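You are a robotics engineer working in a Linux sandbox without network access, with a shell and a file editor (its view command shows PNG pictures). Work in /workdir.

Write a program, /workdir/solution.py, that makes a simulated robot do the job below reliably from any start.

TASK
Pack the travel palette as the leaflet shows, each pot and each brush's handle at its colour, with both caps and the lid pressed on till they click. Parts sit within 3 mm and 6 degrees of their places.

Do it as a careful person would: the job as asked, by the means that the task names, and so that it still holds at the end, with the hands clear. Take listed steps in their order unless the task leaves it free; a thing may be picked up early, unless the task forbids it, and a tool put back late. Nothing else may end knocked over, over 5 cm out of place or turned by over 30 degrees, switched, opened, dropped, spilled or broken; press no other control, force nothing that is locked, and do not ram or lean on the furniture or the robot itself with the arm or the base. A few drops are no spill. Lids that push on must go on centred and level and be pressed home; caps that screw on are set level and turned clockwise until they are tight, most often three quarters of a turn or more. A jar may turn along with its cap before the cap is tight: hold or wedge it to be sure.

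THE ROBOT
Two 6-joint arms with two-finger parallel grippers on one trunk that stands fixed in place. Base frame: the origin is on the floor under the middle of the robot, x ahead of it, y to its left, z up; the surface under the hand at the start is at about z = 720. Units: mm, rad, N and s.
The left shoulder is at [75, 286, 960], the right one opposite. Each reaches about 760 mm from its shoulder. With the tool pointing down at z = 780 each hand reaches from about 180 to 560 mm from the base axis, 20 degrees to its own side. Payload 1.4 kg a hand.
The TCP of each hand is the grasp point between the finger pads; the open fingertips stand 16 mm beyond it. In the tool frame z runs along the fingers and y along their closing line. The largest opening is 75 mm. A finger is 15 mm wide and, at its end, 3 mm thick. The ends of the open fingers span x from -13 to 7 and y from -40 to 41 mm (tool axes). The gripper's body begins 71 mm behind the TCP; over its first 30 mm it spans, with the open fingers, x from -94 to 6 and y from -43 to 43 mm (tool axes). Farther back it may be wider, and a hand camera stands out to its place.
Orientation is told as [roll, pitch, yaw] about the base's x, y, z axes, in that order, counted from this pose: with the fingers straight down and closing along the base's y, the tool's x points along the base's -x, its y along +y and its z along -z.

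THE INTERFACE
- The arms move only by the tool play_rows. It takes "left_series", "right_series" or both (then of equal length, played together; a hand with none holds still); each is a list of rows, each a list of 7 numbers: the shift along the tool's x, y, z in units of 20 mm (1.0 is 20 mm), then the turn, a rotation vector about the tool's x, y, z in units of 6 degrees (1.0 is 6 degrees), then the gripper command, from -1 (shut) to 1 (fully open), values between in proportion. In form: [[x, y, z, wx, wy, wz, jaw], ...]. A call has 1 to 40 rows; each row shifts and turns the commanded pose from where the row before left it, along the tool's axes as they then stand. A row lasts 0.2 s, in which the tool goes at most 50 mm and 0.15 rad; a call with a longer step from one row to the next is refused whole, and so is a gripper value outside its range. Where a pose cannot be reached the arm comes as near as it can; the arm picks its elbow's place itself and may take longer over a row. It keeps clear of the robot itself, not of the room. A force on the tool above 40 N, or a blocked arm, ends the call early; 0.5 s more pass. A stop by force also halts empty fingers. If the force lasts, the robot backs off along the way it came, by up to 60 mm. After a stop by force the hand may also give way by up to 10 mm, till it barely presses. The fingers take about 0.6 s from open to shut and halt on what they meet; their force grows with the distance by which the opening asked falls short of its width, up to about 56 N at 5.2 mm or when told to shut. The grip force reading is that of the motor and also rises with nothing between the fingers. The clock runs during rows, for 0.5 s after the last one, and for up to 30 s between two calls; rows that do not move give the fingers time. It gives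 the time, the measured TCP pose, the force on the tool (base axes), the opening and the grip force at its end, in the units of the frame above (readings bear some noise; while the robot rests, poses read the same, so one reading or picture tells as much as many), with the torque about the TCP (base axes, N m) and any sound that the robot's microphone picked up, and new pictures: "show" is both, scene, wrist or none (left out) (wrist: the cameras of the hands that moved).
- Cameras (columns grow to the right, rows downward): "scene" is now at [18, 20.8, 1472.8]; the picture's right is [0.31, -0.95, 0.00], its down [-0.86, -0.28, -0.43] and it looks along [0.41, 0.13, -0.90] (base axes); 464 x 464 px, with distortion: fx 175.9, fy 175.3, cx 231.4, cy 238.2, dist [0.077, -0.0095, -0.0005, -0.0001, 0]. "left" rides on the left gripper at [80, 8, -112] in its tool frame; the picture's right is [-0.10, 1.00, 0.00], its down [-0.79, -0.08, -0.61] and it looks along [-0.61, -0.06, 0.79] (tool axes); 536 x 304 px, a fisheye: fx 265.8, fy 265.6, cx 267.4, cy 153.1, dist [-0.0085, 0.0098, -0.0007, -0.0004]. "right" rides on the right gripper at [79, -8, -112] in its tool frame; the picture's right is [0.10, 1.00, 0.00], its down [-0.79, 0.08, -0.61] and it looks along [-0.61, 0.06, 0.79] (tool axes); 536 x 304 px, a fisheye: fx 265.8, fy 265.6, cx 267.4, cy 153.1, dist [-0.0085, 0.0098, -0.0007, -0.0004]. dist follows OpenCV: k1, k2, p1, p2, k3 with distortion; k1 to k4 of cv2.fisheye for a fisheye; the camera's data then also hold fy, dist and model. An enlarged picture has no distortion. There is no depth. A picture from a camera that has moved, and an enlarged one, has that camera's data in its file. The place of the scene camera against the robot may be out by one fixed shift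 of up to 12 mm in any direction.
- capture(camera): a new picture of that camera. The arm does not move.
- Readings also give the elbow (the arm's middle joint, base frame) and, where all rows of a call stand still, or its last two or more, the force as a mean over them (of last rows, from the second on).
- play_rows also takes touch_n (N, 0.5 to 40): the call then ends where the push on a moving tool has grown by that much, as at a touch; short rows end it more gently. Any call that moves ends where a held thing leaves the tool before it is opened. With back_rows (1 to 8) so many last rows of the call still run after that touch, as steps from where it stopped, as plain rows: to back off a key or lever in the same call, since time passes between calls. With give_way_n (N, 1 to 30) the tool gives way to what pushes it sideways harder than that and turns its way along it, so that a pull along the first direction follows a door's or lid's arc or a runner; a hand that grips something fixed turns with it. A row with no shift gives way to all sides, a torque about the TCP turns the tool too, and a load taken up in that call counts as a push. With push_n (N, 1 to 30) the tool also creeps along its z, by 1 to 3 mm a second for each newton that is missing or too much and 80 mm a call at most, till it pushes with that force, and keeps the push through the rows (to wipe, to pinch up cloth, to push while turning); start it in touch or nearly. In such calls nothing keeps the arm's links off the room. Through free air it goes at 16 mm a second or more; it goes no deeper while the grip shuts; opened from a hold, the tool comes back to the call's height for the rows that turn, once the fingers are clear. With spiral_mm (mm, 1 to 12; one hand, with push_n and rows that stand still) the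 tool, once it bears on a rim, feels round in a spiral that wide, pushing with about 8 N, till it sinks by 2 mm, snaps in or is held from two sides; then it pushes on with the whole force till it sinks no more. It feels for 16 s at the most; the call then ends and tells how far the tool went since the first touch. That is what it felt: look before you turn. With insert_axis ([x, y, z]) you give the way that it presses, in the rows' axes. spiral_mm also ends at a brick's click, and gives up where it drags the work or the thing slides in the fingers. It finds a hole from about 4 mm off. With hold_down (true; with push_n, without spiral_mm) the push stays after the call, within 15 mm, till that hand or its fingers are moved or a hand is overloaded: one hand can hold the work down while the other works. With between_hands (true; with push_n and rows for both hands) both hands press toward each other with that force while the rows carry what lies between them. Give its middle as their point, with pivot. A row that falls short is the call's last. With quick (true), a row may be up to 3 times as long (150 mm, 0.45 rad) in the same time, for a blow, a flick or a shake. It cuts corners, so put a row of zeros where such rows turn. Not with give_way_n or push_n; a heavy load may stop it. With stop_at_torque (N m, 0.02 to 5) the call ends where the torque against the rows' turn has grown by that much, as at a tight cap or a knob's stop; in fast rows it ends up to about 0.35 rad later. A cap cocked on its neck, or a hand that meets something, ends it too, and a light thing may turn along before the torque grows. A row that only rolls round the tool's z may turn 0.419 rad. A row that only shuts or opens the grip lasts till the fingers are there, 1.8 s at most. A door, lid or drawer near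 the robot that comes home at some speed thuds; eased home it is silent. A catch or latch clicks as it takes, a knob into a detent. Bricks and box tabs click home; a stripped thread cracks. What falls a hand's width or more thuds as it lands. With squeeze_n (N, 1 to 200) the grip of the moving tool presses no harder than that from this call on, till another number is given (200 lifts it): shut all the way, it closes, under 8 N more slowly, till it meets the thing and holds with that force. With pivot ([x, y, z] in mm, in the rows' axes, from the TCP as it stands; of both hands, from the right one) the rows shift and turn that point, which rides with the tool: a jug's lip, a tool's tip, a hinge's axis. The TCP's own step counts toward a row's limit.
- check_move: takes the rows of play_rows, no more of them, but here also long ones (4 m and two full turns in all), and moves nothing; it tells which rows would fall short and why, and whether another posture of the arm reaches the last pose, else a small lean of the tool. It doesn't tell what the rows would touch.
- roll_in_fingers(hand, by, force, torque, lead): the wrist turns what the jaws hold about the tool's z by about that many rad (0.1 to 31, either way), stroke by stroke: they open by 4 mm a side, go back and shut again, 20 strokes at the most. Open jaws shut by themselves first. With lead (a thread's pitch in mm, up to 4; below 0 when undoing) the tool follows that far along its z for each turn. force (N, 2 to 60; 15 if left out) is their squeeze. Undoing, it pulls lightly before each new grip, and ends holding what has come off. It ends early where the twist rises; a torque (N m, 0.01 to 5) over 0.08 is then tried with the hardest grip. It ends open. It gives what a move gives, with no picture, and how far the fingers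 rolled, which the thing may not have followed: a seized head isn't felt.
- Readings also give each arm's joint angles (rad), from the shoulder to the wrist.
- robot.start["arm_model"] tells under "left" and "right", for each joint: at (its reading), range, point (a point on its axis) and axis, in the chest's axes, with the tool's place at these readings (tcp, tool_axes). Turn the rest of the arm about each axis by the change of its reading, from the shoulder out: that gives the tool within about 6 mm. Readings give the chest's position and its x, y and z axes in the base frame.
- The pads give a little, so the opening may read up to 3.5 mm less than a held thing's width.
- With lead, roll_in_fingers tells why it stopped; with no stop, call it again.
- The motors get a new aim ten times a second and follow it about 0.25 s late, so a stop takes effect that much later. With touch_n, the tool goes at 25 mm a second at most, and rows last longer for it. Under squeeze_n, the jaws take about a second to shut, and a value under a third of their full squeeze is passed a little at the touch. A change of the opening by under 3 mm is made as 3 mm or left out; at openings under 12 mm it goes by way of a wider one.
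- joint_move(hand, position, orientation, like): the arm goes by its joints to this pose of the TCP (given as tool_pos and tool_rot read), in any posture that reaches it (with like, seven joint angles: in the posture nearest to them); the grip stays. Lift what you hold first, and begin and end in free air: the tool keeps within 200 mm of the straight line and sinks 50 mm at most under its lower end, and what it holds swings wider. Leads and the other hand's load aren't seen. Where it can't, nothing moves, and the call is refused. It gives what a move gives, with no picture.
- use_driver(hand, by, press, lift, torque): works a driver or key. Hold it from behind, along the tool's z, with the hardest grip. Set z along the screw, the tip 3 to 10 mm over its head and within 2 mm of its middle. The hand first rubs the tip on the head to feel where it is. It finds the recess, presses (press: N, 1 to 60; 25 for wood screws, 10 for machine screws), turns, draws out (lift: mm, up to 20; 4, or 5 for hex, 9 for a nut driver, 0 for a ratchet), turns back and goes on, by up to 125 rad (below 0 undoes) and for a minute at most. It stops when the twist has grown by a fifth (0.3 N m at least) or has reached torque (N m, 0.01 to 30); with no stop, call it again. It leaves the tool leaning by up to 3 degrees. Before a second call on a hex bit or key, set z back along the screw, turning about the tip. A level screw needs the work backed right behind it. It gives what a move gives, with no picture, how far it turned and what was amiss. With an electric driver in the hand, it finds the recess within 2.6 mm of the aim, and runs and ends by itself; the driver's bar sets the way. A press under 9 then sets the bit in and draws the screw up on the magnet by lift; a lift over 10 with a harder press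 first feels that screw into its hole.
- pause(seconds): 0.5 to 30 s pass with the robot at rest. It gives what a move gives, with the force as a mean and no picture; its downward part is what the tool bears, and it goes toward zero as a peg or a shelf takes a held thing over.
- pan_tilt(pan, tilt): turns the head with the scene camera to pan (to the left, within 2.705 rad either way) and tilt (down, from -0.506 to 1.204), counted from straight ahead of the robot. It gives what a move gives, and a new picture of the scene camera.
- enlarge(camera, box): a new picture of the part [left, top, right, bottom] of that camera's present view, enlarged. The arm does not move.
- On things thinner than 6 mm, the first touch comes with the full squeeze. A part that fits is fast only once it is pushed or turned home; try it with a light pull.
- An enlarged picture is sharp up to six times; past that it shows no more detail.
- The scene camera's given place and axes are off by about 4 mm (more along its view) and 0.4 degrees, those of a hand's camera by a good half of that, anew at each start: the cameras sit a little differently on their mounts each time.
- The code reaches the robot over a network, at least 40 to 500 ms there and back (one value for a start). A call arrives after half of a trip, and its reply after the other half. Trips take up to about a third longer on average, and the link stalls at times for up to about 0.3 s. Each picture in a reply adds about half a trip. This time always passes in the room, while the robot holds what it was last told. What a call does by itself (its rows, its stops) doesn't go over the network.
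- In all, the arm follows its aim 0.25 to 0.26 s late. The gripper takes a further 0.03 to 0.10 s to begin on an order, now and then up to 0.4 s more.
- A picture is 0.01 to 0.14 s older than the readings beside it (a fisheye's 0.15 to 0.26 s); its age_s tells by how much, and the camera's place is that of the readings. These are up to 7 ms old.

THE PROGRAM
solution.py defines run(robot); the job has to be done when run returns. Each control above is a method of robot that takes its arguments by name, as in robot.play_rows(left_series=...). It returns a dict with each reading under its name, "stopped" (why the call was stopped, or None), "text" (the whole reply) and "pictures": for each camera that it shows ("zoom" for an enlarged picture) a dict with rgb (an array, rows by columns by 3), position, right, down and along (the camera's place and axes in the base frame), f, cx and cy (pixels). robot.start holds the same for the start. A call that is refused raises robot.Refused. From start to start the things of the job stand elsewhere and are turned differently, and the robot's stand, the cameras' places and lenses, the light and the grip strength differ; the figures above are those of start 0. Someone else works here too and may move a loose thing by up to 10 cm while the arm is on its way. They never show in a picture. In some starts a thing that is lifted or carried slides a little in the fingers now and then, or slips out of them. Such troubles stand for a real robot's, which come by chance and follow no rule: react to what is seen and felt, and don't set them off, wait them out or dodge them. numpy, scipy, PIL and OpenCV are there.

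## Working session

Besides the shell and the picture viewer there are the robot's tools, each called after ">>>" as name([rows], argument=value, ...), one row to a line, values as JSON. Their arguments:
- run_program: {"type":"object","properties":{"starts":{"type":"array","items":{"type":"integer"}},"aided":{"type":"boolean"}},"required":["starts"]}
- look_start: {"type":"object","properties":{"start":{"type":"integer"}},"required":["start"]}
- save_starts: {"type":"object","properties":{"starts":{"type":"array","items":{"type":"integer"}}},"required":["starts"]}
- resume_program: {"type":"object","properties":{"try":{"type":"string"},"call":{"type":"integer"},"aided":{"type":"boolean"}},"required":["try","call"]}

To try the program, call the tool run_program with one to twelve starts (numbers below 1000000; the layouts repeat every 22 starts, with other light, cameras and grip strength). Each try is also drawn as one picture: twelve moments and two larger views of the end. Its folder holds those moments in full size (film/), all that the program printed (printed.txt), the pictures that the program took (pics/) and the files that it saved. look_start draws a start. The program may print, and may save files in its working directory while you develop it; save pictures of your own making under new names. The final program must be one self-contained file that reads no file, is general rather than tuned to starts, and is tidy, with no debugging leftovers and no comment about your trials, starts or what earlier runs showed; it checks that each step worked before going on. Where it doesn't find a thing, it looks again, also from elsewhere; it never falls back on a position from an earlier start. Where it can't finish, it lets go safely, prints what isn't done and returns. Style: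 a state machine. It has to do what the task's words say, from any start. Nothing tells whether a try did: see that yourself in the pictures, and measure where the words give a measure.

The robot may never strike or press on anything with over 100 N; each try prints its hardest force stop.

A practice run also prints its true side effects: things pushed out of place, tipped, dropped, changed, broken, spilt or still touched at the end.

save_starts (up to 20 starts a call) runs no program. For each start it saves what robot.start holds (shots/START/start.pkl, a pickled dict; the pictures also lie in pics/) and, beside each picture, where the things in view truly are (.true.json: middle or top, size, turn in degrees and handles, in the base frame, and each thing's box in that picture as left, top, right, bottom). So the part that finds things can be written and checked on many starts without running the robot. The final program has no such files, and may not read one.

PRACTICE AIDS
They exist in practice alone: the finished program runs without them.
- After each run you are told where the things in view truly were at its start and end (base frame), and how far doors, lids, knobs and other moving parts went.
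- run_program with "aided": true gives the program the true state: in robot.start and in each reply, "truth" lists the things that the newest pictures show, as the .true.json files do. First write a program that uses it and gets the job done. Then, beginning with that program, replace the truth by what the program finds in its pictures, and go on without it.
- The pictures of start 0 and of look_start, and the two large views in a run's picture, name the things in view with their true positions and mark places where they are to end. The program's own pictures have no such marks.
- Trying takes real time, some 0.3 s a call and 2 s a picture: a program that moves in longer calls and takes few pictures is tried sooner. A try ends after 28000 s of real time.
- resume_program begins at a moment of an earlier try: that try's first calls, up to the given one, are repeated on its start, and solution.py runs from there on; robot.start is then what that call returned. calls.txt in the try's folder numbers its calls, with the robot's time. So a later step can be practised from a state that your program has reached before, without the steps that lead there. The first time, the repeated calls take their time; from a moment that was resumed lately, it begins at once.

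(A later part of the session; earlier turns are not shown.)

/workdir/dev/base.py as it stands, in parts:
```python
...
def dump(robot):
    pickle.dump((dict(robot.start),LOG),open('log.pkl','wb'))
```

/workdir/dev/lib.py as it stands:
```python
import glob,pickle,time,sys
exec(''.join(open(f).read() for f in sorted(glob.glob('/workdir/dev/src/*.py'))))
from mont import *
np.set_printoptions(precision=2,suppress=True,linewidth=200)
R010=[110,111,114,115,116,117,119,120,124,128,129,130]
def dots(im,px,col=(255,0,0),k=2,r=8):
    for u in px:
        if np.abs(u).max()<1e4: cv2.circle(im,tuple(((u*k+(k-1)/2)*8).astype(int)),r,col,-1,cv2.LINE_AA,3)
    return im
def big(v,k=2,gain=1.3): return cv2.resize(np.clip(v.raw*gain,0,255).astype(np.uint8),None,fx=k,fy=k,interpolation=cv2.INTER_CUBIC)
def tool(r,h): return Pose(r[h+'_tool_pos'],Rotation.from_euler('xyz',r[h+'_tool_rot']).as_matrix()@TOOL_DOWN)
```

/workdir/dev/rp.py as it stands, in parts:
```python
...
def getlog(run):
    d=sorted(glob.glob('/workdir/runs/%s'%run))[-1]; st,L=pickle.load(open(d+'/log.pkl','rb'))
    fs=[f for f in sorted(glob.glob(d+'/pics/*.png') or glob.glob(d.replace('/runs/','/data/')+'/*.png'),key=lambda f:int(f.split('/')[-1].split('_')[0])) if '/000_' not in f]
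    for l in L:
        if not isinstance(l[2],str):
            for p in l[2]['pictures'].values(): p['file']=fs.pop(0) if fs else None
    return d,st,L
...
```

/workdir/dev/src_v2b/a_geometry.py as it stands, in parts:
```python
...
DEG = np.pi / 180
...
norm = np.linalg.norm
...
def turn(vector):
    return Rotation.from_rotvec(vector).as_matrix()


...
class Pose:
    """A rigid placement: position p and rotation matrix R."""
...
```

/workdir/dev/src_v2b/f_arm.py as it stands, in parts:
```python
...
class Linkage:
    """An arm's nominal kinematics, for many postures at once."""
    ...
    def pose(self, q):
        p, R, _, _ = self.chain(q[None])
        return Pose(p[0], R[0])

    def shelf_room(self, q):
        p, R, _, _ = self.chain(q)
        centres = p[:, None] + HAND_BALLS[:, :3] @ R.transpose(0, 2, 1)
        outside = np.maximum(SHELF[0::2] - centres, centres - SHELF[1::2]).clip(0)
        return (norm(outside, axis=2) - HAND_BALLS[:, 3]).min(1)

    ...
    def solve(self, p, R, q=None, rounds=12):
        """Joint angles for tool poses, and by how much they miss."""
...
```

View /workdir/pics/m.png

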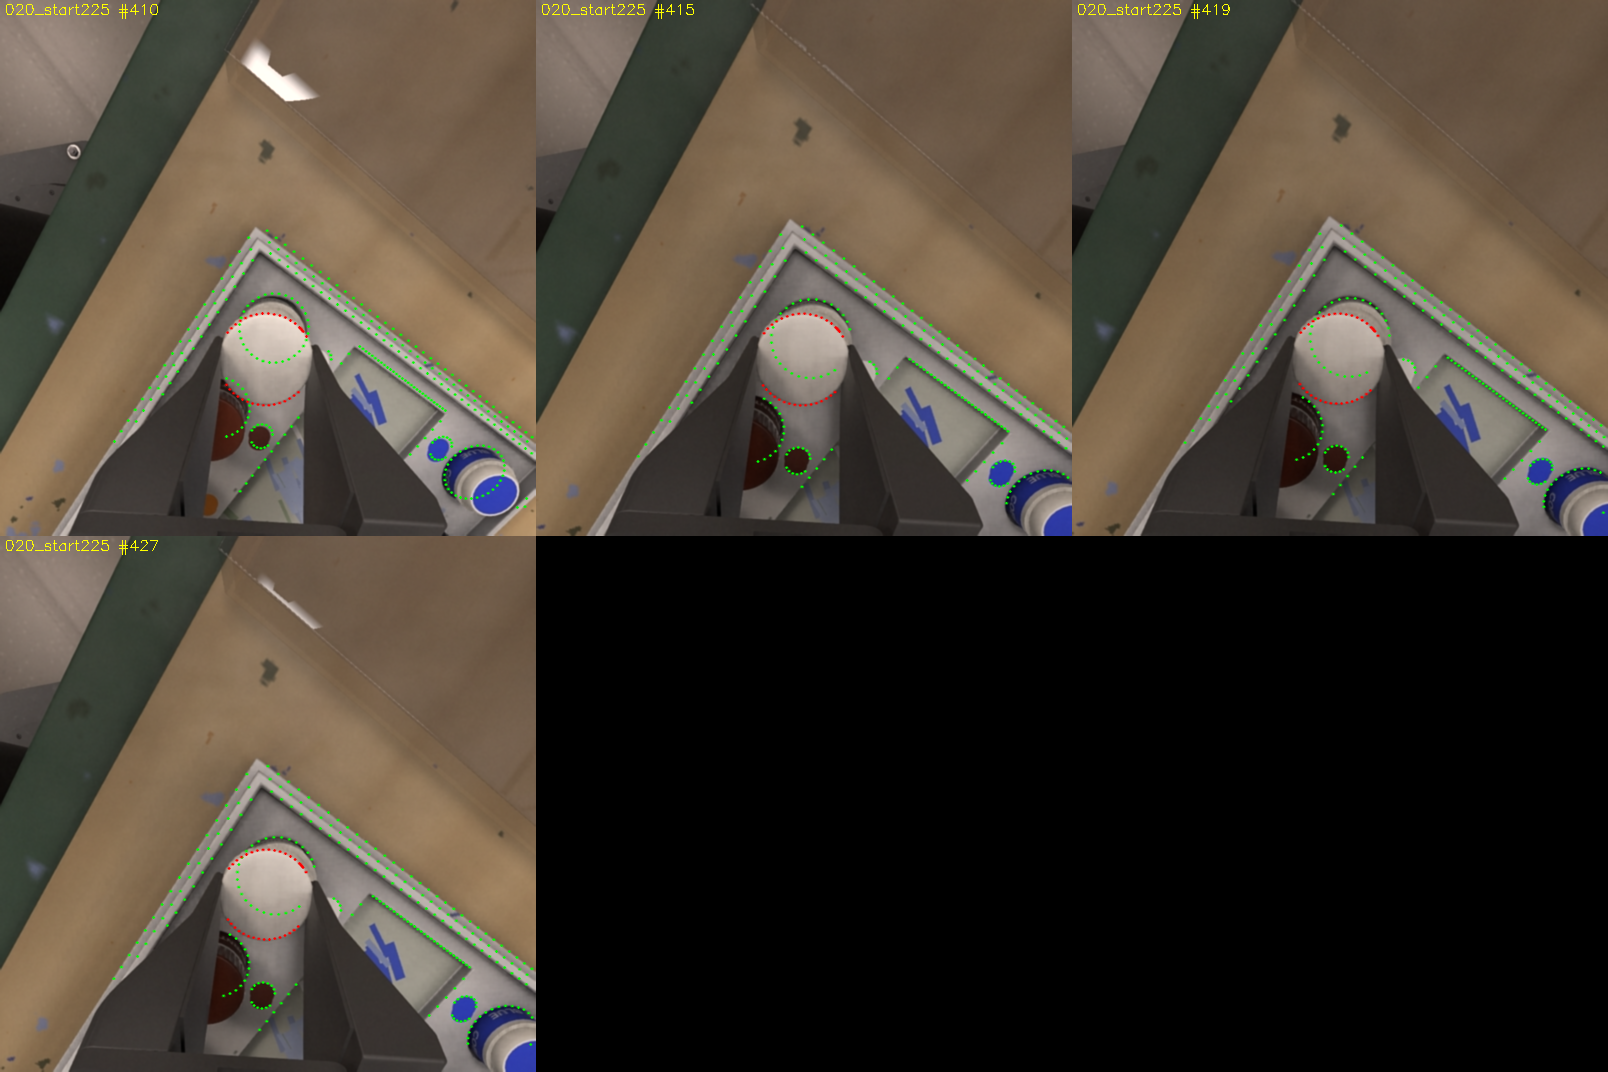

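```bash
cd /workdir/dev; export OMP_NUM_THREADS=1; cat rp.py; cat sn.py; cat > e40.py <<'EOF'
from sn import *
import sys
run,a,b,hand=sys.argv[1],int(sys.argv[2]),int(sys.argv[3]),sys.argv[4]
d,st,L=getlog(run)
for i in (a,b): print(L[i][2]['text'])
EOF
python e40.py 020_start225 416 424 right
```

```text
"""replay(run, upto): re-runs a try's own solution.py on its logged replies; returns its globals."""
import glob,pickle,cv2,numpy as np,io,contextlib,sys
from mont import mont,lab
class Stop(BaseException): pass
def getlog(run):
    d=sorted(glob.glob('/workdir/runs/%s'%run))[-1]; st,L=pickle.load(open(d+'/log.pkl','rb'))
    fs=[f for f in sorted(glob.glob(d+'/pics/*.png') or glob.glob(d.replace('/runs/','/data/')+'/*.png'),key=lambda f:int(f.split('/')[-1].split('_')[0])) if '/000_' not in f]
    for l in L:
        if not isinstance(l[2],str):
            for p in l[2]['pictures'].values(): p['file']=fs.pop(0) if fs else None
    return d,st,L
def rd(b):
    im=np.ascontiguousarray(cv2.imread(b['file'])[:,:,::-1]); assert int(im.sum())==b['rgb'],b['file']; return im
def dec(c):
    c=dict(c); c['pictures']={a:{**b,'rgb':rd(b)} for a,b in c['pictures'].items()}; return c
class Fake:
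    replay=1
    class Refused(Exception): pass
    def __init__(s,st,L,upto): s.start=st; s.L=L; s.i=0; s.upto=upto
    def __getattr__(s,name):
        def call(**k):
            if s.i>=min(s.upto,len(s.L)): raise Stop
            n,_,c=s.L[s.i]; s.i+=1
            if n!=name: print('DIVERGED at',s.i,n,name,file=sys.stderr); raise Stop
            if isinstance(c,str): raise s.Refused(c)
            return dec(c)
        return call
def replay(run,upto=10**9,hook=None,quiet=True,new=False):
    d,st,L=getlog(run); G={'__name__':'sol'}
    src=''.join(open(f).read() for f in sorted(glob.glob('/workdir/dev/src/*.py'))+['/workdir/dev/z_debug.py']) if new else open(d+'/solution.py').read()
    import types; m=types.ModuleType('sol'); sys.modules['sol']=m; G=m.__dict__
    exec(compile(src,'sol','exec'),G); G['VIEWS']={}; f=Fake(st,L,upto); init=G['View'].__init__
    def vi(s,*a,**k): init(s,*a,**k); s.n=f.i; G['VIEWS'][f.i]=s; [G['VIEWS'].pop(k) for k in list(G['VIEWS'])[:-4]]
    G['View'].__init__=vi; G['FAKE']=f
    if hook: hook(G)
    try:
        with contextlib.redirect_stdout(io.StringIO() if quiet else sys.stdout): G['run'](f)
    except Stop: pass
    return G
def dots(im,px,col=(255,0,0),k=2,r=8):
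    for u in px:
        if np.abs(u).max()<1e4: cv2.circle(im,tuple(((u*k+(k-1)/2)*8).astype(int)),r,col,-1,cv2.LINE_AA,3)
    return im
def big(v,k=2,gain=1.3): return cv2.resize(np.clip(v.raw*gain,0,255).astype(np.uint8),None,fx=k,fy=k,interpolation=cv2.INTER_CUBIC)
def pics(run,ns,cols=3,scale=1,gain=1.2):
    d,st,L=getlog(run); mont([lab(list(dec(L[n-1][2])['pictures'].values())[0]['rgb'],str(n)) for n in ns],cols,'m.png',scale=scale,gain=gain)
def looks(run): return [i+1 for i,l in enumerate(getlog(run)[2]) if l[0]=='enlarge']
"""Rebuild wrist views from snap.pkl (v2) for offline tests."""
from lib import *
from rp import getlog,dec
class FR:
    class Refused(Exception): pass
    def __init__(s,st): s.start=st
    def enlarge(s,**k): return {'pictures':{'zoom':s.pic}}
_C={}
def load(run):
    if run not in _C:
        d,st,L=getlog(run); _C[run]=(st,L,{s['n']:s for s in pickle.load(open(d+'/snap.pkl','rb'))})
    return _C[run]
def PP(x): return None if x is None else Pose(*x)
def state(run,n):
    st,L,S=load(run); s=S[n]; fr=FR(st); P=Packer(fr); P.board=PP(s['board']); P.set_tray(PP(s['tray']))
    for p,x in zip(P.parts,s['parts']): p.pose=PP(x[0]); p.packed,p.clicked,p.lost=x[1:]
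    P.part=None if s['part'] is None else P.parts[s['part']]; P.held=PP(s['held'])
    P.arm=arm=P.arms[s['hand']=='right']; arm.mount=PP(s['mount']); arm.opening=s['opening']; arm.balance=s['balance']; arm.calibrated=s['calibrated']
    if s['move']: P.move=Move(arm,*map(PP,s['move'][:3]),s['move'][3],50)
    arm.q=s['q']; arm.lash=s['lash']; arm.take_joints(arm.q); ix=np.arange(len(arm.errors)) if len(s['errors'])==len(arm.errors) else np.r_[0:30,42:51,54,55]; arm.errors[ix]=s['errors']; arm.doubt*=1e-6; arm.doubt[np.ix_(ix,ix)]=s['doubt']; arm.take_joints=lambda *a: None
    fr.pic=dec(L[n-1][2])['pictures']['zoom']
    return P,arm,arm.look(CLOSE),s
def draw(view,part,pose,im=None,col=(255,0,0),k=1):
    im=big(view,k,1.2) if im is None else im
    pts=(TRAY_EDGES if part is None else part.shape.edges)(pose,view.pose.p)[0]; return dots(im,view.project(pts[view.shows(pts)]),col,k,6)
def truth_of(s,part):
    for k,t in s['truth'].items():
        if k==part.name or (part.kind=='lid' and 'lid' in k): return t
def show(items,cols=3,scale=1):
    """items: (run,n); draws the expected part (red) and tray (green)"""
    ims=[]
    for run,n in items:
        P,arm,v,s=state(run,n); im=draw(v,None,P.tray,col=(0,255,0))
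        if P.part and P.part.pose: draw(v,P.part,arm.tool@P.held if P.held else P.part.pose,im)
        ims.append(lab(im,'%s #%d'%(run,n)))
    mont(ims,cols,'m.png',scale=scale)
if __name__=='__main__':
    show([(sys.argv[1],int(n)) for n in sys.argv[2:]],cols=min(3,len(sys.argv)-2))
time_s: 713.5
left_tool_pos: [303.2, 437.2, 928.7]
left_tool_rot: [-0.002, 0.056, 0.557]
left_contact_force: [1.4, 0.1, 0.4]
left_moment: [-0.02, 0.01, 0.06]
left_opening: 41.6
left_grip_force: 0.1
left_joint angles: [-0.522, 0.264, 0.0, 1.742, 1.192, 1.567, 0.035]
left_elbow: [136.9, 344.1, 1215.1]
right_tool_pos: [340.5, 189.9, 789.4]
right_tool_rot: [-0.065, 0.377, -1.098]
right_contact_force: [2.5, 2.6, -0.2]
right_moment: [0.01, 0.0, -0.02]
right_opening: 33.6
right_grip_force: 27.1
right_joint angles: [0.876, 1.25, 0.0, 0.731, 1.07, 1.199, 1.979]
right_elbow: [233.2, -91.9, 1044.0]
right joints allow a turn about the tool's z of: [0.0, -0.349]
chest position: [-0.0, 0.2, 960.1]
chest axes: [[1.0, 0.0, 0.0], [0.0, 1.0, 0.0], [0.0, 0.0, 1.0]]
head pan, tilt: [0.044, 0.998]
time_s: 721.9
left_tool_pos: [303.2, 437.2, 928.7]
left_tool_rot: [-0.002, 0.056, 0.557]
left_contact_force: [1.1, 0.2, 0.7]
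left_moment: [-0.02, 0.01, 0.07]
left_opening: 41.6
left_grip_force: 0.1
left_joint angles: [-0.522, 0.264, 0.0, 1.742, 1.192, 1.567, 0.035]
left_elbow: [136.9, 344.1, 1215.1]
right_tool_pos: [340.4, 192.5, 792.2]
right_tool_rot: [-0.064, 0.379, -1.094]
right_contact_force: [-0.9, 0.5, -0.6]
right_moment: [-0.01, 0.0, 0.01]
right_opening: 33.6
right_grip_force: 26.2
right_joint angles: [0.878, 1.265, 0.0, 0.689, 1.098, 1.197, 1.977]
right_elbow: [232.9, -91.0, 1040.0]
right joints allow a turn about the tool's z of: [0.0, -0.175]
chest position: [-0.0, 0.2, 960.1]
chest axes: [[1.0, 0.0, 0.0], [0.0, 1.0, 0.0], [0.0, 0.0, 1.0]]
head pan, tilt: [0.044, 0.998]
```

```bash
cd /workdir/dev; export OMP_NUM_THREADS=1; cat > e40.py <<'EOF'
"""commanded joints vs readings: e40.py RUN a b hand"""
from sn import *
import sys
np.set_printoptions(precision=1,suppress=True,linewidth=220)
def cmds(run,hand):
    d,st,L=getlog(run); lk=Linkage(st,hand); q=np.array(st[hand+'_joint angles'])[Linkage.JOINTS]; C=lk.pose(q); out=[]
    for i,(n,k,r) in enumerate(L):
        if n!='play_rows' or hand+'_series' not in k or isinstance(r,str): continue
        for row in k[hand+'_series']: C=C@Pose(np.array(row[:3])*20,turn(np.array(row[3:6])*6*DEG))
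        q=np.array(r[hand+'_joint angles'])[Linkage.JOINTS]
        qc=lk.solve(C.p[None],C.R[None],q[None])[0][0]
        out.append((i+1,qc,q,C,r))
        if r['stopped'] or 'out of reach' in r['text']: C=lk.pose(q)
    return lk,out
if __name__=='__main__':
    run,a,b,hand=sys.argv[1],int(sys.argv[2]),int(sys.argv[3]),sys.argv[4]
    lk,out=cmds(run,hand); print(lk.limits.tolist())
    for n,qc,q,C,r in out:
        if a<=n<=b: print(n,np.round(qc,3).tolist(),(qc-q)*1e3,C.p-lk.pose(q).p,'F',np.array(r[hand+'_contact_force']),[l[-16:] for l in r['text'].splitlines() if 'allow' in l], lk.shelf_room(qc[None]))
EOF
python e40.py 020_start225 405 437 right
```

```text
[[-2.58309, 3.01942], [-1.53589, 2.05949], [0.03491, 3.05433], [-1.53589, 1.53589], [0.03491, 3.10669], [-2.05949, 2.05949]]
405 [-0.172, 0.742, 1.916, 0.869, 1.53, 0.069] [ 3.1 -5.  -9.4  5.2 -1.9  4.3] [3.8 0.6 2.1] F [ 0.6  1.  -1.7] [' [2.094, -2.094]'] [84.2]
406 [-0.172, 0.763, 1.916, 0.858, 1.53, 0.069] [ 3.   9.3 -9.  -0.8 -1.9  4.2] [ 2.   0.8 -1.8] F [-1.1  0.6  0.1] [' [2.094, -2.094]'] [81.5]
407 [-0.172, 0.772, 1.916, 0.849, 1.53, 0.069] [ 3.9  9.3 -9.1  3.2 -1.8  4.2] [ 1.2  1.2 -1.3] F [0.3 0.5 1. ] [' [2.094, -2.094]'] [80.5]
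408 [-0.172, 0.772, 1.916, 0.849, 1.53, 0.069] [ 5.9  2.3 -7.1  3.2 -1.9  6.2] [2.  1.6 0.1] F [-0.3  0.   0.6] [' [2.094, -2.094]'] [80.5]
409 [0.876, 1.248, 0.621, 1.172, 1.197, 1.979] [ -2.3  33.4 -68.4  35.9  -6.9   6.5] [2.8 2.7 1.1] F [-2.2 -2.6  0.4] ['f: [0.0, -0.175]'] [132.2]
411 [0.869, 1.276, 0.663, 1.119, 1.189, 1.984] [ -3.6  32.6 -49.1  25.2  -4.6   5.3] [ 2.3  0.5 -3.9] F [-0.3 -0.7  1.5] ['f: [0.0, -0.349]'] [129.1]
412 [0.872, 1.285, 0.676, 1.096, 1.198, 1.983] [ -1.7  34.2 -55.3  33.2   2.    1.5] [ 1.7  0.2 -4. ] F [3.1 3.7 0.7] ['f: [0.0, -0.349]'] [127.3]
413 [0.874, 1.285, 0.675, 1.098, 1.201, 1.977] [ -2.2  27.3 -41.7  24.5   5.   -1.8] [ 1.9 -0.7 -4.1] F [-1.8 -1.8  0.3] ['f: [0.0, -0.349]'] [126.6]
414 [0.872, 1.285, 0.675, 1.098, 1.204, 1.976] [ -2.   27.3 -41.   24.7   8.1  -3. ] [ 2.  -1.  -4.7] F [-0.6  0.3  0.8] ['f: [0.0, -0.349]'] [127.5]
416 [0.875, 1.272, 0.667, 1.111, 1.205, 1.976] [ -0.9  24.2 -63.6  38.9   3.6  -1.4] [3.1 2.1 3.4] F [ 5.1  5.1 -0.3] ['f: [0.0, -0.349]'] [127.4]
417 [0.875, 1.272, 0.667, 1.111, 1.2, 1.978] [ -1.   22.2 -63.7  40.5   0.5  -1.3] [2.8 2.4 4.8] F [ 2.5  2.6 -0.2] ['f: [0.0, -0.349]'] [127.3]
418 [0.875, 1.272, 0.667, 1.11, 1.199, 1.976] [ -1.   22.3 -63.7  40.4  -0.2  -3.2] [2.6 2.4 4.8] F [2.2 2.4 0.3] ['f: [0.0, -0.349]'] [127.3]
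420 [0.877, 1.276, 0.663, 1.115, 1.195, 1.975] [ -0.8  23.  -50.6  25.8  -1.2  -0.6] [2.3 2.3 1.3] F [ 0.3  0.3 -0.6] ['f: [0.0, -0.349]'] [125.9]
421 [0.877, 1.277, 0.663, 1.115, 1.198, 1.979] [  0.7  23.7 -50.9  25.8   2.3   3.4] [2.1 2.5 0.7] F [-2.2 -2.1  0.3] ['f: [0.0, -0.349]'] [126.3]
422 [0.879, 1.277, 0.663, 1.115, 1.202, 1.982] [  0.6  14.7 -24.9   7.7   2.6   5.4] [ 1.5  1.6 -1.3] F [-1.4 -1.6  0.7] ['f: [0.0, -0.175]'] [125.7]
424 [0.879, 1.282, 0.661, 1.103, 1.193, 1.984] [  0.8  16.6 -28.1  11.8  -2.8   6.7] [ 0.6  1.8 -1. ] F [-1.3 -2.1  0.2] ['f: [0.0, -0.175]'] [126.]
425 [0.879, 1.278, 0.661, 1.116, 1.194, 1.985] [  0.8  12.5 -28.3  17.6  -2.7   8.4] [0.3 1.5 0.9] F [-0.9  0.5 -0.6] ['f: [0.0, -0.175]'] [125.5]
426 [0.879, 1.273, 0.661, 1.117, 1.193, 1.987] [ -1.2   9.5 -28.3  15.5  -2.6  10.1] [2.  1.7 2.7] F [0.4 0.1 0.1] ['f: [0.0, -0.175]'] [125.9]
428 [0.875, 1.287, 0.659, 1.115, 1.19, 1.987] [ -3.3  21.9 -38.5  21.   -1.6   4.1] [ 2.5  0.3 -1.4] F [-2.2 -2.2 -0.6] ['f: [0.0, -0.349]'] [126.4]
429 [0.873, 1.287, 0.659, 1.117, 1.198, 1.979] [ -2.9  23.  -42.5  25.8   3.8  -2. ] [ 2.5 -0.3 -1.5] F [5.4 6.1 0.4] ['f: [0.0, -0.349]'] [127.]
430 [0.875, 1.287, 0.66, 1.116, 1.2, 1.976] [ -3.4  22.9 -42.5  25.2   5.6  -5.2] [ 2.9 -0.6 -1.7] F [1.6 1.5 1.7] ['f: [0.0, -0.349]'] [126.4]
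431 [0.875, 1.292, 0.667, 1.103, 1.2, 1.976] [ -3.2  29.8 -43.1  25.9   7.7   0. ] [ 2.5 -1.4 -5.4] F [1.2 2.2 1.5] ['f: [0.0, -0.349]'] [126.1]
432 [0.875, 1.297, 0.671, 1.094, 1.2, 1.976] [ -3.1  32.8 -38.2  18.7   7.7  -0.1] [ 2.3 -1.6 -8.2] F [-1.  -1.8  2. ] ['f: [0.0, -0.349]'] [125.9]
433 [0.875, 1.302, 0.674, 1.085, 1.2, 1.976] [ -3.   40.  -37.6  19.7   9.7   0.1] [  1.4  -3.  -12.5] F [0.1 0.8 1.2] ['f: [0.0, -0.349]'] [125.7]
434 [0.879, 1.335, 0.75, 1.106, 1.291, 1.978] [-0.8 81.9  7.6 64.4 89.5  3.8] [-10.2 -33.4 -54.5] F [ 0.7  0.2 10.8] ['f: [0.0, -0.349]'] [115.]
435 [0.881, 1.366, 0.801, 1.108, 1.358, 1.976] [  0.2 122.1  33.3  86.6 154.3   8.7] [-17.8 -57.4 -85.5] F [-2.6 -2.8 15.8] ['f: [0.0, -0.524]'] [112.1]
436 [0.882, 1.397, 0.849, 1.112, 1.419, 1.969] [ -0.8 156.3  59.5 106.8 203.8   9.2] [ -26.6  -81.5 -109.2] F [-0.3 -1.6 21.3] ['f: [0.0, -0.524]'] [113.6]
437 [0.884, 1.434, 0.891, 1.118, 1.484, 1.963] [ -0.8 195.   94.6 149.3 271.   -0.4] [ -40.2 -115.  -137.2] F [1.4 0.2 1.5] ['f: [0.0, -0.349]'] [118.9]
```

```bash
cd /workdir/dev; export OMP_NUM_THREADS=1; cat > e41.py <<'EOF'
from e40 import *
import glob,os
rows=[]
for d in sorted(glob.glob('/workdir/runs/01[6-9]_*')+glob.glob('/workdir/runs/02*_*')):
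    if not os.path.exists(d+'/log.pkl'): continue
    run=d.split('/')[-1]
    for hand in ('left','right'):
        lk,out=cmds(run,hand)
        for n,qc,q,C,r in out:
            if norm(C.p-lk.pose(q).p)<15 and abs(r[hand+'_contact_force'][2])<3: rows.append((run,hand,n,qc,q,C.p-lk.pose(q).p))
pickle.dump(rows,open('/tmp/rows.pkl','wb'))
QC=np.array([r[3] for r in rows]);Q=np.array([r[4] for r in rows])
for lo in np.arange(0.3,1.3,0.05):
    m=(QC[:,2]>lo)&(QC[:,2]<lo+.05)
    if m.sum(): print('%.2f'%lo,m.sum(),np.percentile((QC-Q)[m,2]*1e3,[0,10,50,90,100]))
bad=[r for r in rows if abs(r[3]-r[4]).max()>0.03]
import collections
print(collections.Counter((r[0],r[1],r[2]//30*30) for r in bad))
EOF
python e41.py
```

```text
0.30 6 [-83.5 -83.1 -79.7  -1.7   0.8]
0.35 23 [-97.7 -75.5 -52.1  -8.2  24.3]
0.40 34 [-69.4 -31.2  -9.4  37.3 107. ]
0.45 48 [-68.2 -29.  -10.4  16.7 166.5]
0.50 39 [-83.4 -34.9   1.4  25.9  65.8]
0.55 31 [-54.7 -40.3   3.5  42.6 139.6]
0.60 59 [-68.4 -21.7   2.7  38.5 160.5]
0.65 195 [-63.7 -28.3  -2.1  25.7  98.9]
0.70 245 [-39.9 -20.3  -0.6  27.9  91.2]
0.75 449 [-52.2 -22.2  -0.1  17.6  83.9]
0.80 576 [-44.1 -18.   -1.5  16.2  71.6]
0.85 744 [-39.4 -15.7   0.6  18.5  62.5]
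0.90 909 [-55.  -14.7   3.5  40.4  80.1]
0.95 1216 [-31.3 -10.9   3.7  46.8  77.9]
1.00 801 [-42.3 -15.   -0.5  14.1  76.8]
1.05 826 [-41.4 -13.4   0.2  11.5  49.3]
1.10 503 [-33.8 -11.7   0.9  13.4  35.1]
1.15 501 [-40.9 -14.1  -1.4  11.8  29.1]
1.20 552 [-29.  -11.3  -0.4  11.8  38.2]
1.25 413 [-43.  -13.8   0.5  15.4  35.4]
Counter({('020_start228', 'left', 630): 25, ('020_start228', 'left', 660): 24, ('020_start228', 'left', 870): 24, ('020_start228', 'left', 900): 24, ('020_start228', 'left', 540): 23, ('020_start228', 'left', 690): 23, ('020_start228', 'left', 750): 23, ('020_start228', 'left', 840): 23, ('020_start228', 'left', 960): 23, ('020_start228', 'left', 720): 22, ('020_start228', 'left', 930): 21, ('020_start228', 'left', 450): 20, ('020_start228', 'left', 480): 20, ('020_start228', 'left', 570): 18, ('016_start13', 'right', 690): 16, ('020_start228', 'left', 780): 15, ('020_start228', 'left', 420): 14, ('020_start228', 'left', 510): 14, ('016_start13', 'left', 120): 13, ('020_start228', 'left', 810): 13, ('020_start228', 'left', 990): 12, ('016_start13', 'right', 660): 11, ('020_start228', 'left', 600): 11, ('020_start224', 'right', 420): 10, ('020_start224', 'right', 570): 10, ('020_start225', 'right', 390): 10, ('016_start20', 'left', 510): 8, ('016_start5', 'right', 390): 8, ('020_start224', 'right', 270): 8, ('020_start224', 'right', 330): 8, ('020_start225', 'right', 420): 8, ('016_start11', 'left', 510): 7, ('016_start13', 'left', 210): 7, ('016_start5', 'left', 150): 6, ('017_start10', 'right', 660): 6, ('017_start10', 'right', 690): 6, ('017_start2', 'left', 510): 6, ('020_start225', 'right', 330): 6, ('020_start225', 'right', 450): 6, ('020_start225', 'right', 540): 6, ('020_start235', 'left', 540): 6, ('020_start239', 'left', 450): 6, ('016_start20',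 'left', 420): 5, ('017_start14', 'right', 240): 5, ('020_start225', 'right', 360): 5, ('016_start13', 'left', 180): 4, ('016_start13', 'right', 720): 4, ('020_start224', 'right', 210): 4, ('020_start224', 'right', 240): 4, ('020_start224', 'right', 300): 4, ('020_start225', 'left', 960): 4, ('020_start225', 'left', 1200): 4, ('020_start225', 'right', 300): 4, ('020_start225', 'right', 510): 4, ('016_start13', 'left', 150): 3, ('016_start20', 'left', 450): 3, ('016_start5', 'left', 180): 3, ('017_start2', 'right', 0): 3, ('020_start225', 'left', 720): 3, ('020_start225', 'left', 1050): 3, ('020_start225', 'left', 1170): 3, ('020_start229', 'right', 480): 3, ('016_start11', 'left', 210): 2, ('016_start11', 'right', 150): 2, ('016_start20', 'left', 390): 2, ('016_start20', 'left', 480): 2, ('016_start4', 'left', 240): 2, ('016_start5', 'left', 420): 2, ('016_start5', 'right', 300): 2, ('017_start1', 'right', 240): 2, ('017_start10', 'right', 240): 2, ('017_start10', 'right', 390): 2, ('017_start10', 'right', 600): 2, ('017_start10', 'right', 630): 2, ('017_start7', 'left', 630): 2, ('018_start13', 'right', 60): 2, ('019_start17', 'left', 600): 2, ('019_start17', 'left', 660): 2, ('019_start17', 'left', 780): 2, ('020_start224', 'right', 360): 2, ('020_start225', 'left', 840): 2, ('020_start225', 'right', 210): 2, ('020_start225', 'right', 480): 2, ('020_start229', 'right', 450): 2, ('020_start232', 'left', 0): 2, ('020_start239', 'left', 570): 2, ('016_start1', 'right', 180): 1, ('016_start1', 'right', 210): 1, ('016_start1', 'right', 240): 1, ('016_start1', 'right', 270): 1, ('016_start1', 'right', 300): 1, ('016_start1', 'right', 480): 1, ('016_start11', 'left', 240): 1, ('016_start13', 'right', 30): 1, ('016_start20', 'left', 150): 1, ('016_start20', 'left', 270): 1, ('016_start20',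 'right', 180): 1, ('016_start4', 'left', 60): 1, ('016_start4', 'left', 90): 1, ('016_start4', 'right', 360): 1, ('016_start5', 'left', 120): 1, ('016_start5', 'right', 270): 1, ('016_start5', 'right', 450): 1, ('017_start1', 'right', 300): 1, ('017_start1', 'right', 330): 1, ('017_start1', 'right', 540): 1, ('017_start10', 'left', 210): 1, ('017_start10', 'right', 30): 1, ('017_start10', 'right', 450): 1, ('017_start13', 'right', 30): 1, ('017_start14', 'right', 270): 1, ('017_start2', 'left', 600): 1, ('017_start2', 'right', 120): 1, ('017_start2', 'right', 300): 1, ('017_start20', 'right', 390): 1, ('017_start4', 'left', 180): 1, ('017_start4', 'left', 540): 1, ('017_start4', 'left', 630): 1, ('017_start4', 'left', 660): 1, ('017_start4', 'right', 300): 1, ('017_start4', 'right', 330): 1, ('017_start6', 'left', 600): 1, ('017_start6', 'left', 660): 1, ('017_start7', 'left', 690): 1, ('018_start6', 'left', 0): 1, ('018_start6', 'left', 180): 1, ('019_start12', 'left', 60): 1, ('019_start12', 'left', 90): 1, ('019_start12', 'left', 240): 1, ('019_start17', 'left', 570): 1, ('019_start17', 'left', 630): 1, ('019_start17', 'right', 180): 1, ('019_start3', 'right', 0): 1, ('020_start220', 'right', 330): 1, ('020_start220', 'right', 720): 1, ('020_start223', 'right', 270): 1, ('020_start224', 'left', 660): 1, ('020_start224', 'right', 120): 1, ('020_start224', 'right', 480): 1, ('020_start224', 'right', 510): 1, ('020_start225', 'left', 930): 1, ('020_start225', 'left', 1080): 1, ('020_start225', 'right', 270): 1, ('020_start228', 'left', 390): 1, ('020_start228', 'left', 1110): 1, ('020_start228', 'right', 240): 1, ('020_start229', 'right', 0): 1, ('020_start229', 'right', 30): 1, ('020_start229', 'right', 240): 1, ('020_start229', 'right', 300): 1, ('020_start229', 'right',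 570): 1, ('020_start229', 'right', 630): 1, ('020_start230', 'left', 810): 1, ('020_start230', 'right', 240): 1, ('020_start230', 'right', 600): 1, ('020_start231', 'left', 120): 1, ('020_start231', 'left', 600): 1, ('020_start232', 'right', 90): 1, ('020_start235', 'left', 360): 1, ('020_start239', 'left', 60): 1, ('020_start239', 'left', 630): 1, ('020_start239', 'right', 120): 1})
```

```bash
cd /workdir/dev; export OMP_NUM_THREADS=1; python e40.py 020_start228 412 470 left | cut -c1-150; sed -n '/PLAN blue pot cap/,$p' ../runs/020_start228/debug.txt | cut -c1-150 | head -30; grep -n "PLAN blue" ../runs/020_start228/debug.txt
```

```text
[[-2.58309, 3.01942], [-1.53589, 2.05949], [0.03491, 3.05433], [-1.53589, 1.53589], [0.03491, 3.10669], [-2.05949, 2.05949]]
412 [1.001, 0.992, 1.302, 0.71, 1.587, -0.066] [ 0.8  8.8  2.6 -3.9 -0.1  6.6] [-1.6  1.2 -4.4] F [ 1.1 -1.4  1.5] [': [1.92, -2.094]'] [66.1]
413 [-0.228, 1.056, 0.882, 1.069, 1.63, 0.376] [  0.7 -11.6  32.5 -15.2   5.3  11. ] [-3.3 -0.6 -2.6] F [-2.1 -0.9 -0.1] [' [2.443, -1.571]'] [280.5]
415 [-0.228, 1.06, 0.943, 0.988, 1.635, 0.386] [ -1.  -19.4  29.8 -19.    5.1   6.2] [-0.9  0.9  1.9] F [3.3 1.1 0.2] [' [2.443, -1.571]'] [278.5]
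416 [-0.23, 1.069, 0.958, 0.964, 1.633, 0.378] [ -1.5 -11.1  28.5 -16.6   3.   -1.2] [-2.7  0.7 -1.8] F [1.5 0.  0.5] [' [2.443, -1.571]'] [276.8]
417 [-0.231, 1.069, 0.958, 0.966, 1.631, 0.373] [ -2.2 -11.1  28.6 -15.    3.   -0.6] [-3.2  0.9 -1.8] F [ 1.7 -0.8 -0.2] [' [2.443, -1.571]'] [276.3]
418 [-0.232, 1.069, 0.958, 0.968, 1.633, 0.375] [ -2.9 -11.1  25.6 -18.4  -1.6   0.6] [-1.4  0.8 -1. ] F [ 2.5  1.  -0.3] [' [2.443, -1.571]'] [276.1]
420 [-0.232, 1.062, 0.959, 0.962, 1.624, 0.373] [ -3.3 -18.4  38.7 -23.5  -3.7   3.4] [-2.6  0.3 -0.7] F [-1.5 -0.3 -0.4] [' [2.443, -1.571]'] [277.3]
421 [-0.232, 1.061, 0.959, 0.963, 1.625, 0.378] [ -3.4 -18.6  38.8 -23.4  -3.1   8. ] [-2.6  0.2 -0.7] F [-1.3  0.2  0.1] [' [2.443, -1.571]'] [277.6]
422 [-0.232, 1.061, 0.959, 0.963, 1.625, 0.381] [ -2.4 -20.6  38.9 -23.4   0.5   7.1] [-2.3  0.5  0.2] F [-0.7 -1.4  0.4] [' [2.443, -1.571]'] [277.8]
424 [-0.231, 1.062, 0.959, 0.964, 1.633, 0.379] [ -1.9 -18.4  40.9 -25.9   2.5   4.8] [-2.7  0.5 -1.3] F [-2.  -0.7  0.1] [' [2.443, -1.571]'] [277.4]
425 [-0.232, 1.062, 0.959, 0.964, 1.629, 0.377] [ -3.1 -18.4  41.  -25.7  -1.2   2.6] [-2.8  0.6 -1.3] F [-0.8 -1.2  0.6] [' [2.443, -1.571]'] [277.2]
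426 [-0.233, 1.062, 0.959, 0.964, 1.626, 0.375] [ -3.9 -18.4  41.  -25.7  -2.5   0.7] [-2.9  0.9 -1.3] F [ 1.1  0.1 -0.2] [' [2.443, -1.571]'] [277.1]
428 [-0.233, 1.064, 0.958, 0.964, 1.625, 0.373] [ -4.  -18.3  40.3 -25.6  -3.5  -0.7] [-2.8  0.8 -1.2] F [ 0.3 -0.2  0. ] [' [2.443, -1.745]'] [276.9]
429 [-0.233, 1.064, 0.958, 0.964, 1.625, 0.372] [ -6.2 -18.3  33.4 -19.6  -3.4   3.9] [-2.4  1.8  0.5] F [-2.3  0.4  0.2] [' [2.443, -1.745]'] [276.8]
430 [-0.235, 1.064, 0.959, 0.964, 1.625, 0.38] [ -3.1 -18.3  35.6 -23.6  -0.4   7.7] [-1.7  0.8 -0. ] F [-0.7  0.3  0.1] [' [2.443, -1.571]'] [277.1]
432 [-0.232, 1.066, 0.96, 0.961, 1.632, 0.381] [ -2.5 -13.7  25.1 -17.9   0.    6.2] [-0.8  0.8  0.3] F [-2.3 -1.1 -0.2] [' [2.443, -1.571]'] [277.1]
433 [-0.233, 1.066, 0.96, 0.961, 1.625, 0.379] [ -2.8 -13.7  28.2 -19.9  -0.1   4.2] [-1.3  0.9 -0.4] F [ 0.4 -0.5  0.4] [' [2.443, -1.571]'] [277.]
434 [-0.233, 1.066, 0.96, 0.961, 1.632, 0.377] [ -3.  -12.7  26.3 -15.8   4.    3.3] [-2.1  1.6 -0.5] F [ 5.6  1.4 -0.8] [' [2.443, -1.571]'] [276.8]
435 [-0.233, 1.073, 0.966, 0.951, 1.632, 0.377] [ -3.   -7.3  18.3 -11.8   2.    3.3] [-1.6  1.4 -1. ] F [ 0.   0.6 -0.8] [' [2.443, -1.571]'] [276.1]
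436 [-0.233, 1.077, 0.972, 0.941, 1.632, 0.377] [ -2.9  -4.8  23.7 -11.8   2.1   3.4] [-3.6  0.8 -3.5] F [1.1 0.5 0. ] [' [2.443, -1.571]'] [275.8]
437 [-0.233, 1.082, 0.977, 0.931, 1.632, 0.377] [ -2.8  -0.2  29.2 -19.5   2.1   3.5] [-4.2  0.6 -7.1] F [1.  0.4 0.9] [' [2.443, -1.571]'] [275.5]
438 [-0.233, 1.087, 0.982, 0.922, 1.632, 0.377] [ -2.8   2.5  34.2 -29.1   2.1   3.5] [-3.9  0.7 -9.6] F [-0.3  0.3  2.6] [' [2.443, -1.571]'] [275.2]
439 [-0.229, 1.089, 0.947, 0.953, 1.631, 0.372] [  0.2  -8.5  26.5 -20.8   3.4   5.5] [-1.3 -0.  -2.5] F [-2.  -1.4  0.7] [' [2.443, -1.571]'] [278.1]
440 [-0.228, 1.103, 0.919, 0.976, 1.627, 0.366] [-0.8 -6.5 23.5 -9.8 -1.   0.5] [-3.3 -0.5 -2.6] F [-3.4  0.1  0.4] [' [2.443, -1.745]'] [278.9]
441 [-0.226, 1.115, 0.894, 0.988, 1.627, 0.364] [  1.2 -10.5  27.5 -15.8  -1.   -1.5] [-2.1 -1.2 -1.7] F [-2.9 -0.7 -0.5] [' [2.443, -1.745]'] [281.1]
442 [-0.226, 1.084, 0.834, 1.058, 1.627, 0.364] [ -2.7 -28.5  36.4 -17.   -0.9   0.7] [-1.6  0.8  4.7] F [ 1.9  1.2 -1.1] [' [2.443, -1.745]'] [287.5]
444 [-0.235, 1.048, 0.941, 0.988, 1.627, 0.377] [ -6.5 -25.2  40.2 -24.4  -0.8   7.1] [-2.   2.4  2.1] F [2.4 0.7 0.1] [' [2.443, -1.571]'] [279.3]
445 [-0.238, 1.068, 0.957, 0.965, 1.629, 0.381] [ -4.   -9.   21.5 -14.5   0.6   6.8] [-1.5  1.5 -1. ] F [-6.8 -3.1  0.3] [' [2.443, -1.571]'] [276.9]
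446 [-0.232, 1.069, 0.957, 0.971, 1.63, 0.381] [ -2.  -10.4  29.7 -18.5   2.    5.5] [-2.6  0.5 -2.4] F [-2.6 -0.8  0.2] [' [2.443, -1.571]'] [276.2]
447 [-0.232, 1.066, 0.957, 0.965, 1.631, 0.378] [ -1.6 -17.6  48.8 -25.7   3.4   3.5] [-5.2  0.1 -3.6] F [-3.7 -0.5 -0.1] [' [2.443, -1.571]'] [277.1]
449 [-0.23, 1.069, 0.957, 0.964, 1.631, 0.374] [ -0.7 -18.   49.2 -28.7   0.7   1.5] [-4.4 -0.6 -3.5] F [-1.3 -0.1  0.5] [' [2.443, -1.571]'] [276.7]
450 [-0.229, 1.069, 0.957, 0.964, 1.627, 0.373] [ -1.9 -20.   42.2 -21.7  -3.4   1.1] [-3.7 -0.5 -0.8] F [ 2.9  0.5 -0.5] [' [2.443, -1.571]'] [276.7]
451 [-0.23, 1.069, 0.957, 0.964, 1.624, 0.373] [ -1.5 -22.3  42.3 -21.8  -0.9   0.9] [-3.4 -0.2  0.3] F [0.8 0.9 1.5] [' [2.443, -1.571]'] [276.7]
453 [-0.229, 1.062, 0.958, 0.964, 1.631, 0.374] [ -0.5 -24.5  32.9 -17.2   5.7   2. ] [-1.5  0.8  3.5] F [ 1.5  0.8 -0.4] [' [2.443, -1.571]'] [277.5]
454 [-0.229, 1.061, 0.958, 0.964, 1.633, 0.375] [  1.4 -22.5  43.  -26.2   3.1   3. ] [-2.3 -0.9  0.1] F [ 6.1  0.9 -1.7] [' [2.443, -1.571]'] [277.5]
455 [-0.227, 1.062, 0.958, 0.964, 1.628, 0.376] [  2.  -24.5  43.  -25.7   2.6   4.2] [-2.  -1.2  1.1] F [ 0.4 -0.4 -0.3] [' [2.443, -1.571]'] [277.7]
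457 [-0.228, 1.064, 0.957, 0.964, 1.631, 0.377] [ -3.  -18.4  30.1 -17.3   3.9   2.7] [-1.9  1.6  1.3] F [ 6.9  2.3 -0.2] [' [2.443, -1.571]'] [277.7]
458 [-0.233, 1.063, 0.957, 0.964, 1.631, 0.374] [ -2.9 -18.5  25.3 -13.4   4.1   1.5] [-1.5  1.8  2.6] F [ 0.9  0.3 -0.5] [' [2.443, -1.571]'] [277.1]
459 [-0.231, 1.064, 0.957, 0.972, 1.632, 0.374] [ -1.7 -18.4  32.4 -15.8   1.5   2.4] [-2.7  0.4  0.8] F [0.7 0.2 0. ] [' [2.443, -1.571]'] [276.2]
461 [-0.233, 1.069, 0.96, 0.961, 1.625, 0.375] [ -5.6 -12.9  37.8 -25.5  -2.3   3.4] [-3.1  1.6 -3.1] F [ 4.5  0.8 -0.7] [' [2.443, -1.571]'] [276.6]
462 [-0.235, 1.069, 0.96, 0.961, 1.625, 0.376] [ -4.5 -13.   37.8 -25.5  -0.4   3.7] [-3.   1.4 -3.1] F [-0.5 -0.4 -0.2] [' [2.443, -1.571]'] [276.6]
463 [-0.233, 1.069, 0.96, 0.961, 1.629, 0.376] [ -1.2 -15.   37.8 -25.4   4.    6.1] [-2.5  0.4 -2.2] F [-2.7 -1.4  0.1] [' [2.443, -1.571]'] [276.6]
464 [-0.233, 1.073, 0.966, 0.95, 1.629, 0.376] [ -3.2 -10.7  43.4 -26.9   3.9   4.1] [-4.7  1.  -5.6] F [1.2 0.7 1.8] [' [2.443, -1.571]'] [276.1]
465 [-0.232, 1.078, 0.972, 0.94, 1.629, 0.376] [ -2.5  -8.3  37.4 -24.9   3.9   4.5] [-3.9  0.8 -5.2] F [ 0.2 -0.9  0.3] [' [2.443, -1.571]'] [275.8]
466 [-0.232, 1.082, 0.978, 0.93, 1.629, 0.377] [ -2.4  -4.8  36.9 -29.6   4.    4.7] [-3.3  0.9 -6.8] F [-1.4 -0.4  0.4] [' [2.443, -1.571]'] [275.4]
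467 [-0.232, 1.087, 0.983, 0.921, 1.629, 0.377] [ -2.4  -0.1  44.  -39.3   4.1   4.8] [ -3.9   0.8 -10.7] F [-0.5  0.3  3.2] [' [2.443, -1.571]'] [275
468 [-0.229, 1.092, 0.938, 0.962, 1.623, 0.371] [ -1.8  -5.5  22.5 -18.8  -1.8   2.5] [-1.2  0.2 -2.9] F [-3.9 -2.3 -0.2] [' [2.443, -1.745]'] [278.4]
469 [-0.226, 1.103, 0.914, 0.983, 1.623, 0.367] [-0.8 -8.5 23.5 -9.8  0.2  1.5] [-3.  -0.3 -1.7] F [-7.9 -1.8  0.2] [' [2.443, -1.745]'] [279.3]
470 [-0.224, 1.117, 0.889, 0.995, 1.621, 0.364] [  1.2  -9.5  29.5 -15.8  -3.8  -1.5] [-2.7 -1.8 -2.6] F [-6.7 -1.   1. ] [' [2.443, -1.745]'] [281.2]
#403 604s PLAN blue pot cap left -59/4>36/4 final
  #405 track A0 s0.93 c0.86 [-0.  -0.8 -0. ] z734.7 tilt0
  #408 track A0 s0.92 c0.87 [ 0.2 -0.3  0. ] z734.7 tilt0
  #411 lower from [0. 0.] to [ 0.2 -0.1 -0.   0.1  0.1] gap -0.9 F 3.4
  #412 grasp open 34.3 [ 0.  -0.  -1.   0.   0.3  0.1]
  #414 inspect 1 held [-0.5 -0.2 -1.3 -0.   0.3  0.1] to go [ -1.5  -0.1 -38.5   0.3  -0.3   0.6] misfit 1.6
  #419 inspect 1 held [-0.7 -0.4 -1.1 -0.   0.3  0.1] to go [ -0.6  -1.  -11.8  -0.3  -0.2  -0. ] misfit 1.3
  #423 inspect 1 held [-0.7 -0.4 -1.   0.   0.3  0.1] to go [ -4.   -0.5 -14.6   0.1   0.6  -0.1] misfit 4.2
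  #427 inspect 1 held [-0.7 -0.4 -1.1  0.   0.3  0.1] to go [ -3.7  -1.  -15.1  -0.2   0.5  -0.1] misfit 4.0
  #431 inspect 1 held [-0.8 -0.4 -1.   0.   0.3  0.1] to go [ -2.7  -0.5 -13.7   0.1   0.3   0.1] misfit 2.9
  #438 lower from [-2.9 -0.6] to [-4.3 -1.3 -0.3  0.9  0. ] gap 8.8 F 2.6
  #443 inspect 1 held [-0.7 -0.4 -1.   0.   0.3  0.1] to go [-10.5  -0.7 -29.4  -0.1   0.4   0.8] misfit 10.9
  #443 AGAIN blue pot cap
  #448 inspect 1 held [-0.7 -0.4 -1.1  0.   0.3  0.1] to go [ -5.6  -1.8 -16.4  -0.2   0.8  -0.2] misfit 6.2
  #452 inspect 1 held [-0.8 -0.4 -1.   0.   0.3  0.1] to go [ -3.9  -0.6 -11.7   0.1   0.4   0. ] misfit 4.1
  #456 inspect 1 held [-0.7 -0.4 -1.  -0.   0.3  0.1] to go [ -4.3  -0.6 -13.7  -0.    0.5   0. ] misfit 4.5
  #460 inspect 1 held [-0.7 -0.4 -1.  -0.   0.3  0.1] to go [ -2.   -0.8 -13.2  -0.2   0.1   0. ] misfit 2.2
  #467 lower from [-2.9 -1.2] to [-4.  -0.9 -0.1  0.8  0. ] gap 9.8 F 3.2
  #472 inspect 1 held [-0.7 -0.4 -1.1  0.   0.3  0.1] to go [ -9.2   0.7 -32.6   0.3   0.1   1. ] misfit 9.5
  #472 AGAIN blue pot cap
  #477 inspect 1 held [-0.8 -0.4 -1.   0.   0.3  0.1] to go [ -4.4  -2.  -15.2  -0.3   0.8  -0.2] misfit 5.2
  #481 inspect 1 held [-0.7 -0.4 -1.   0.   0.3  0.1] to go [ -3.7  -1.6 -13.5  -0.2   0.5   0. ] misfit 4.2
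  #485 inspect 1 held [-0.7 -0.4 -1.1 -0.   0.3  0.1] to go [ -3.9  -0.8 -14.   -0.2   0.5   0. ] misfit 4.2
  #489 inspect 1 held [-0.6 -0.4 -1.1 -0.   0.3  0.1] to go [ -4.1  -0.7 -14.4  -0.2   0.5   0. ] misfit 4.4
  #496 lower from [-4.5 -0.3] to [-3.5 -0.1  0.2  0.7  0. ] gap 9.7 F 4.8
  #501 inspect 1 held [-0.7 -0.4 -1.1  0.   0.3  0.1] to go [-13.1  -0.1 -32.8   0.4   0.1   1. ] misfit 13.5
  #501 AGAIN blue pot cap
  #506 inspect 1 held [-0.8 -0.4 -0.9  0.   0.3  0.1] to go [ -2.1  -1.6 -13.7  -0.2   0.2  -0.1] misfit 2.8
  #510 inspect 1 held [-0.9 -0.4 -0.8  0.   0.3  0.1] to go [ -2.7  -1.4 -14.3  -0.1   0.3  -0.1] misfit 3.1
  #514 inspect 1 held [-0.9 -0.4 -0.8 -0.   0.3  0.1] to go [ -4.1  -0.6 -14.6  -0.    0.6   0. ] misfit 4.3
131:#403 604s PLAN blue pot cap left -59/4>36/4 final
181:#605 813s PLAN blue pot cap left -60/4>-24/4 final
231:#812 1027s PLAN blue pot cap left -59/4>59/4 final
282:#1015 1238s PLAN blue pot cap left -59/5>12/4 final
```

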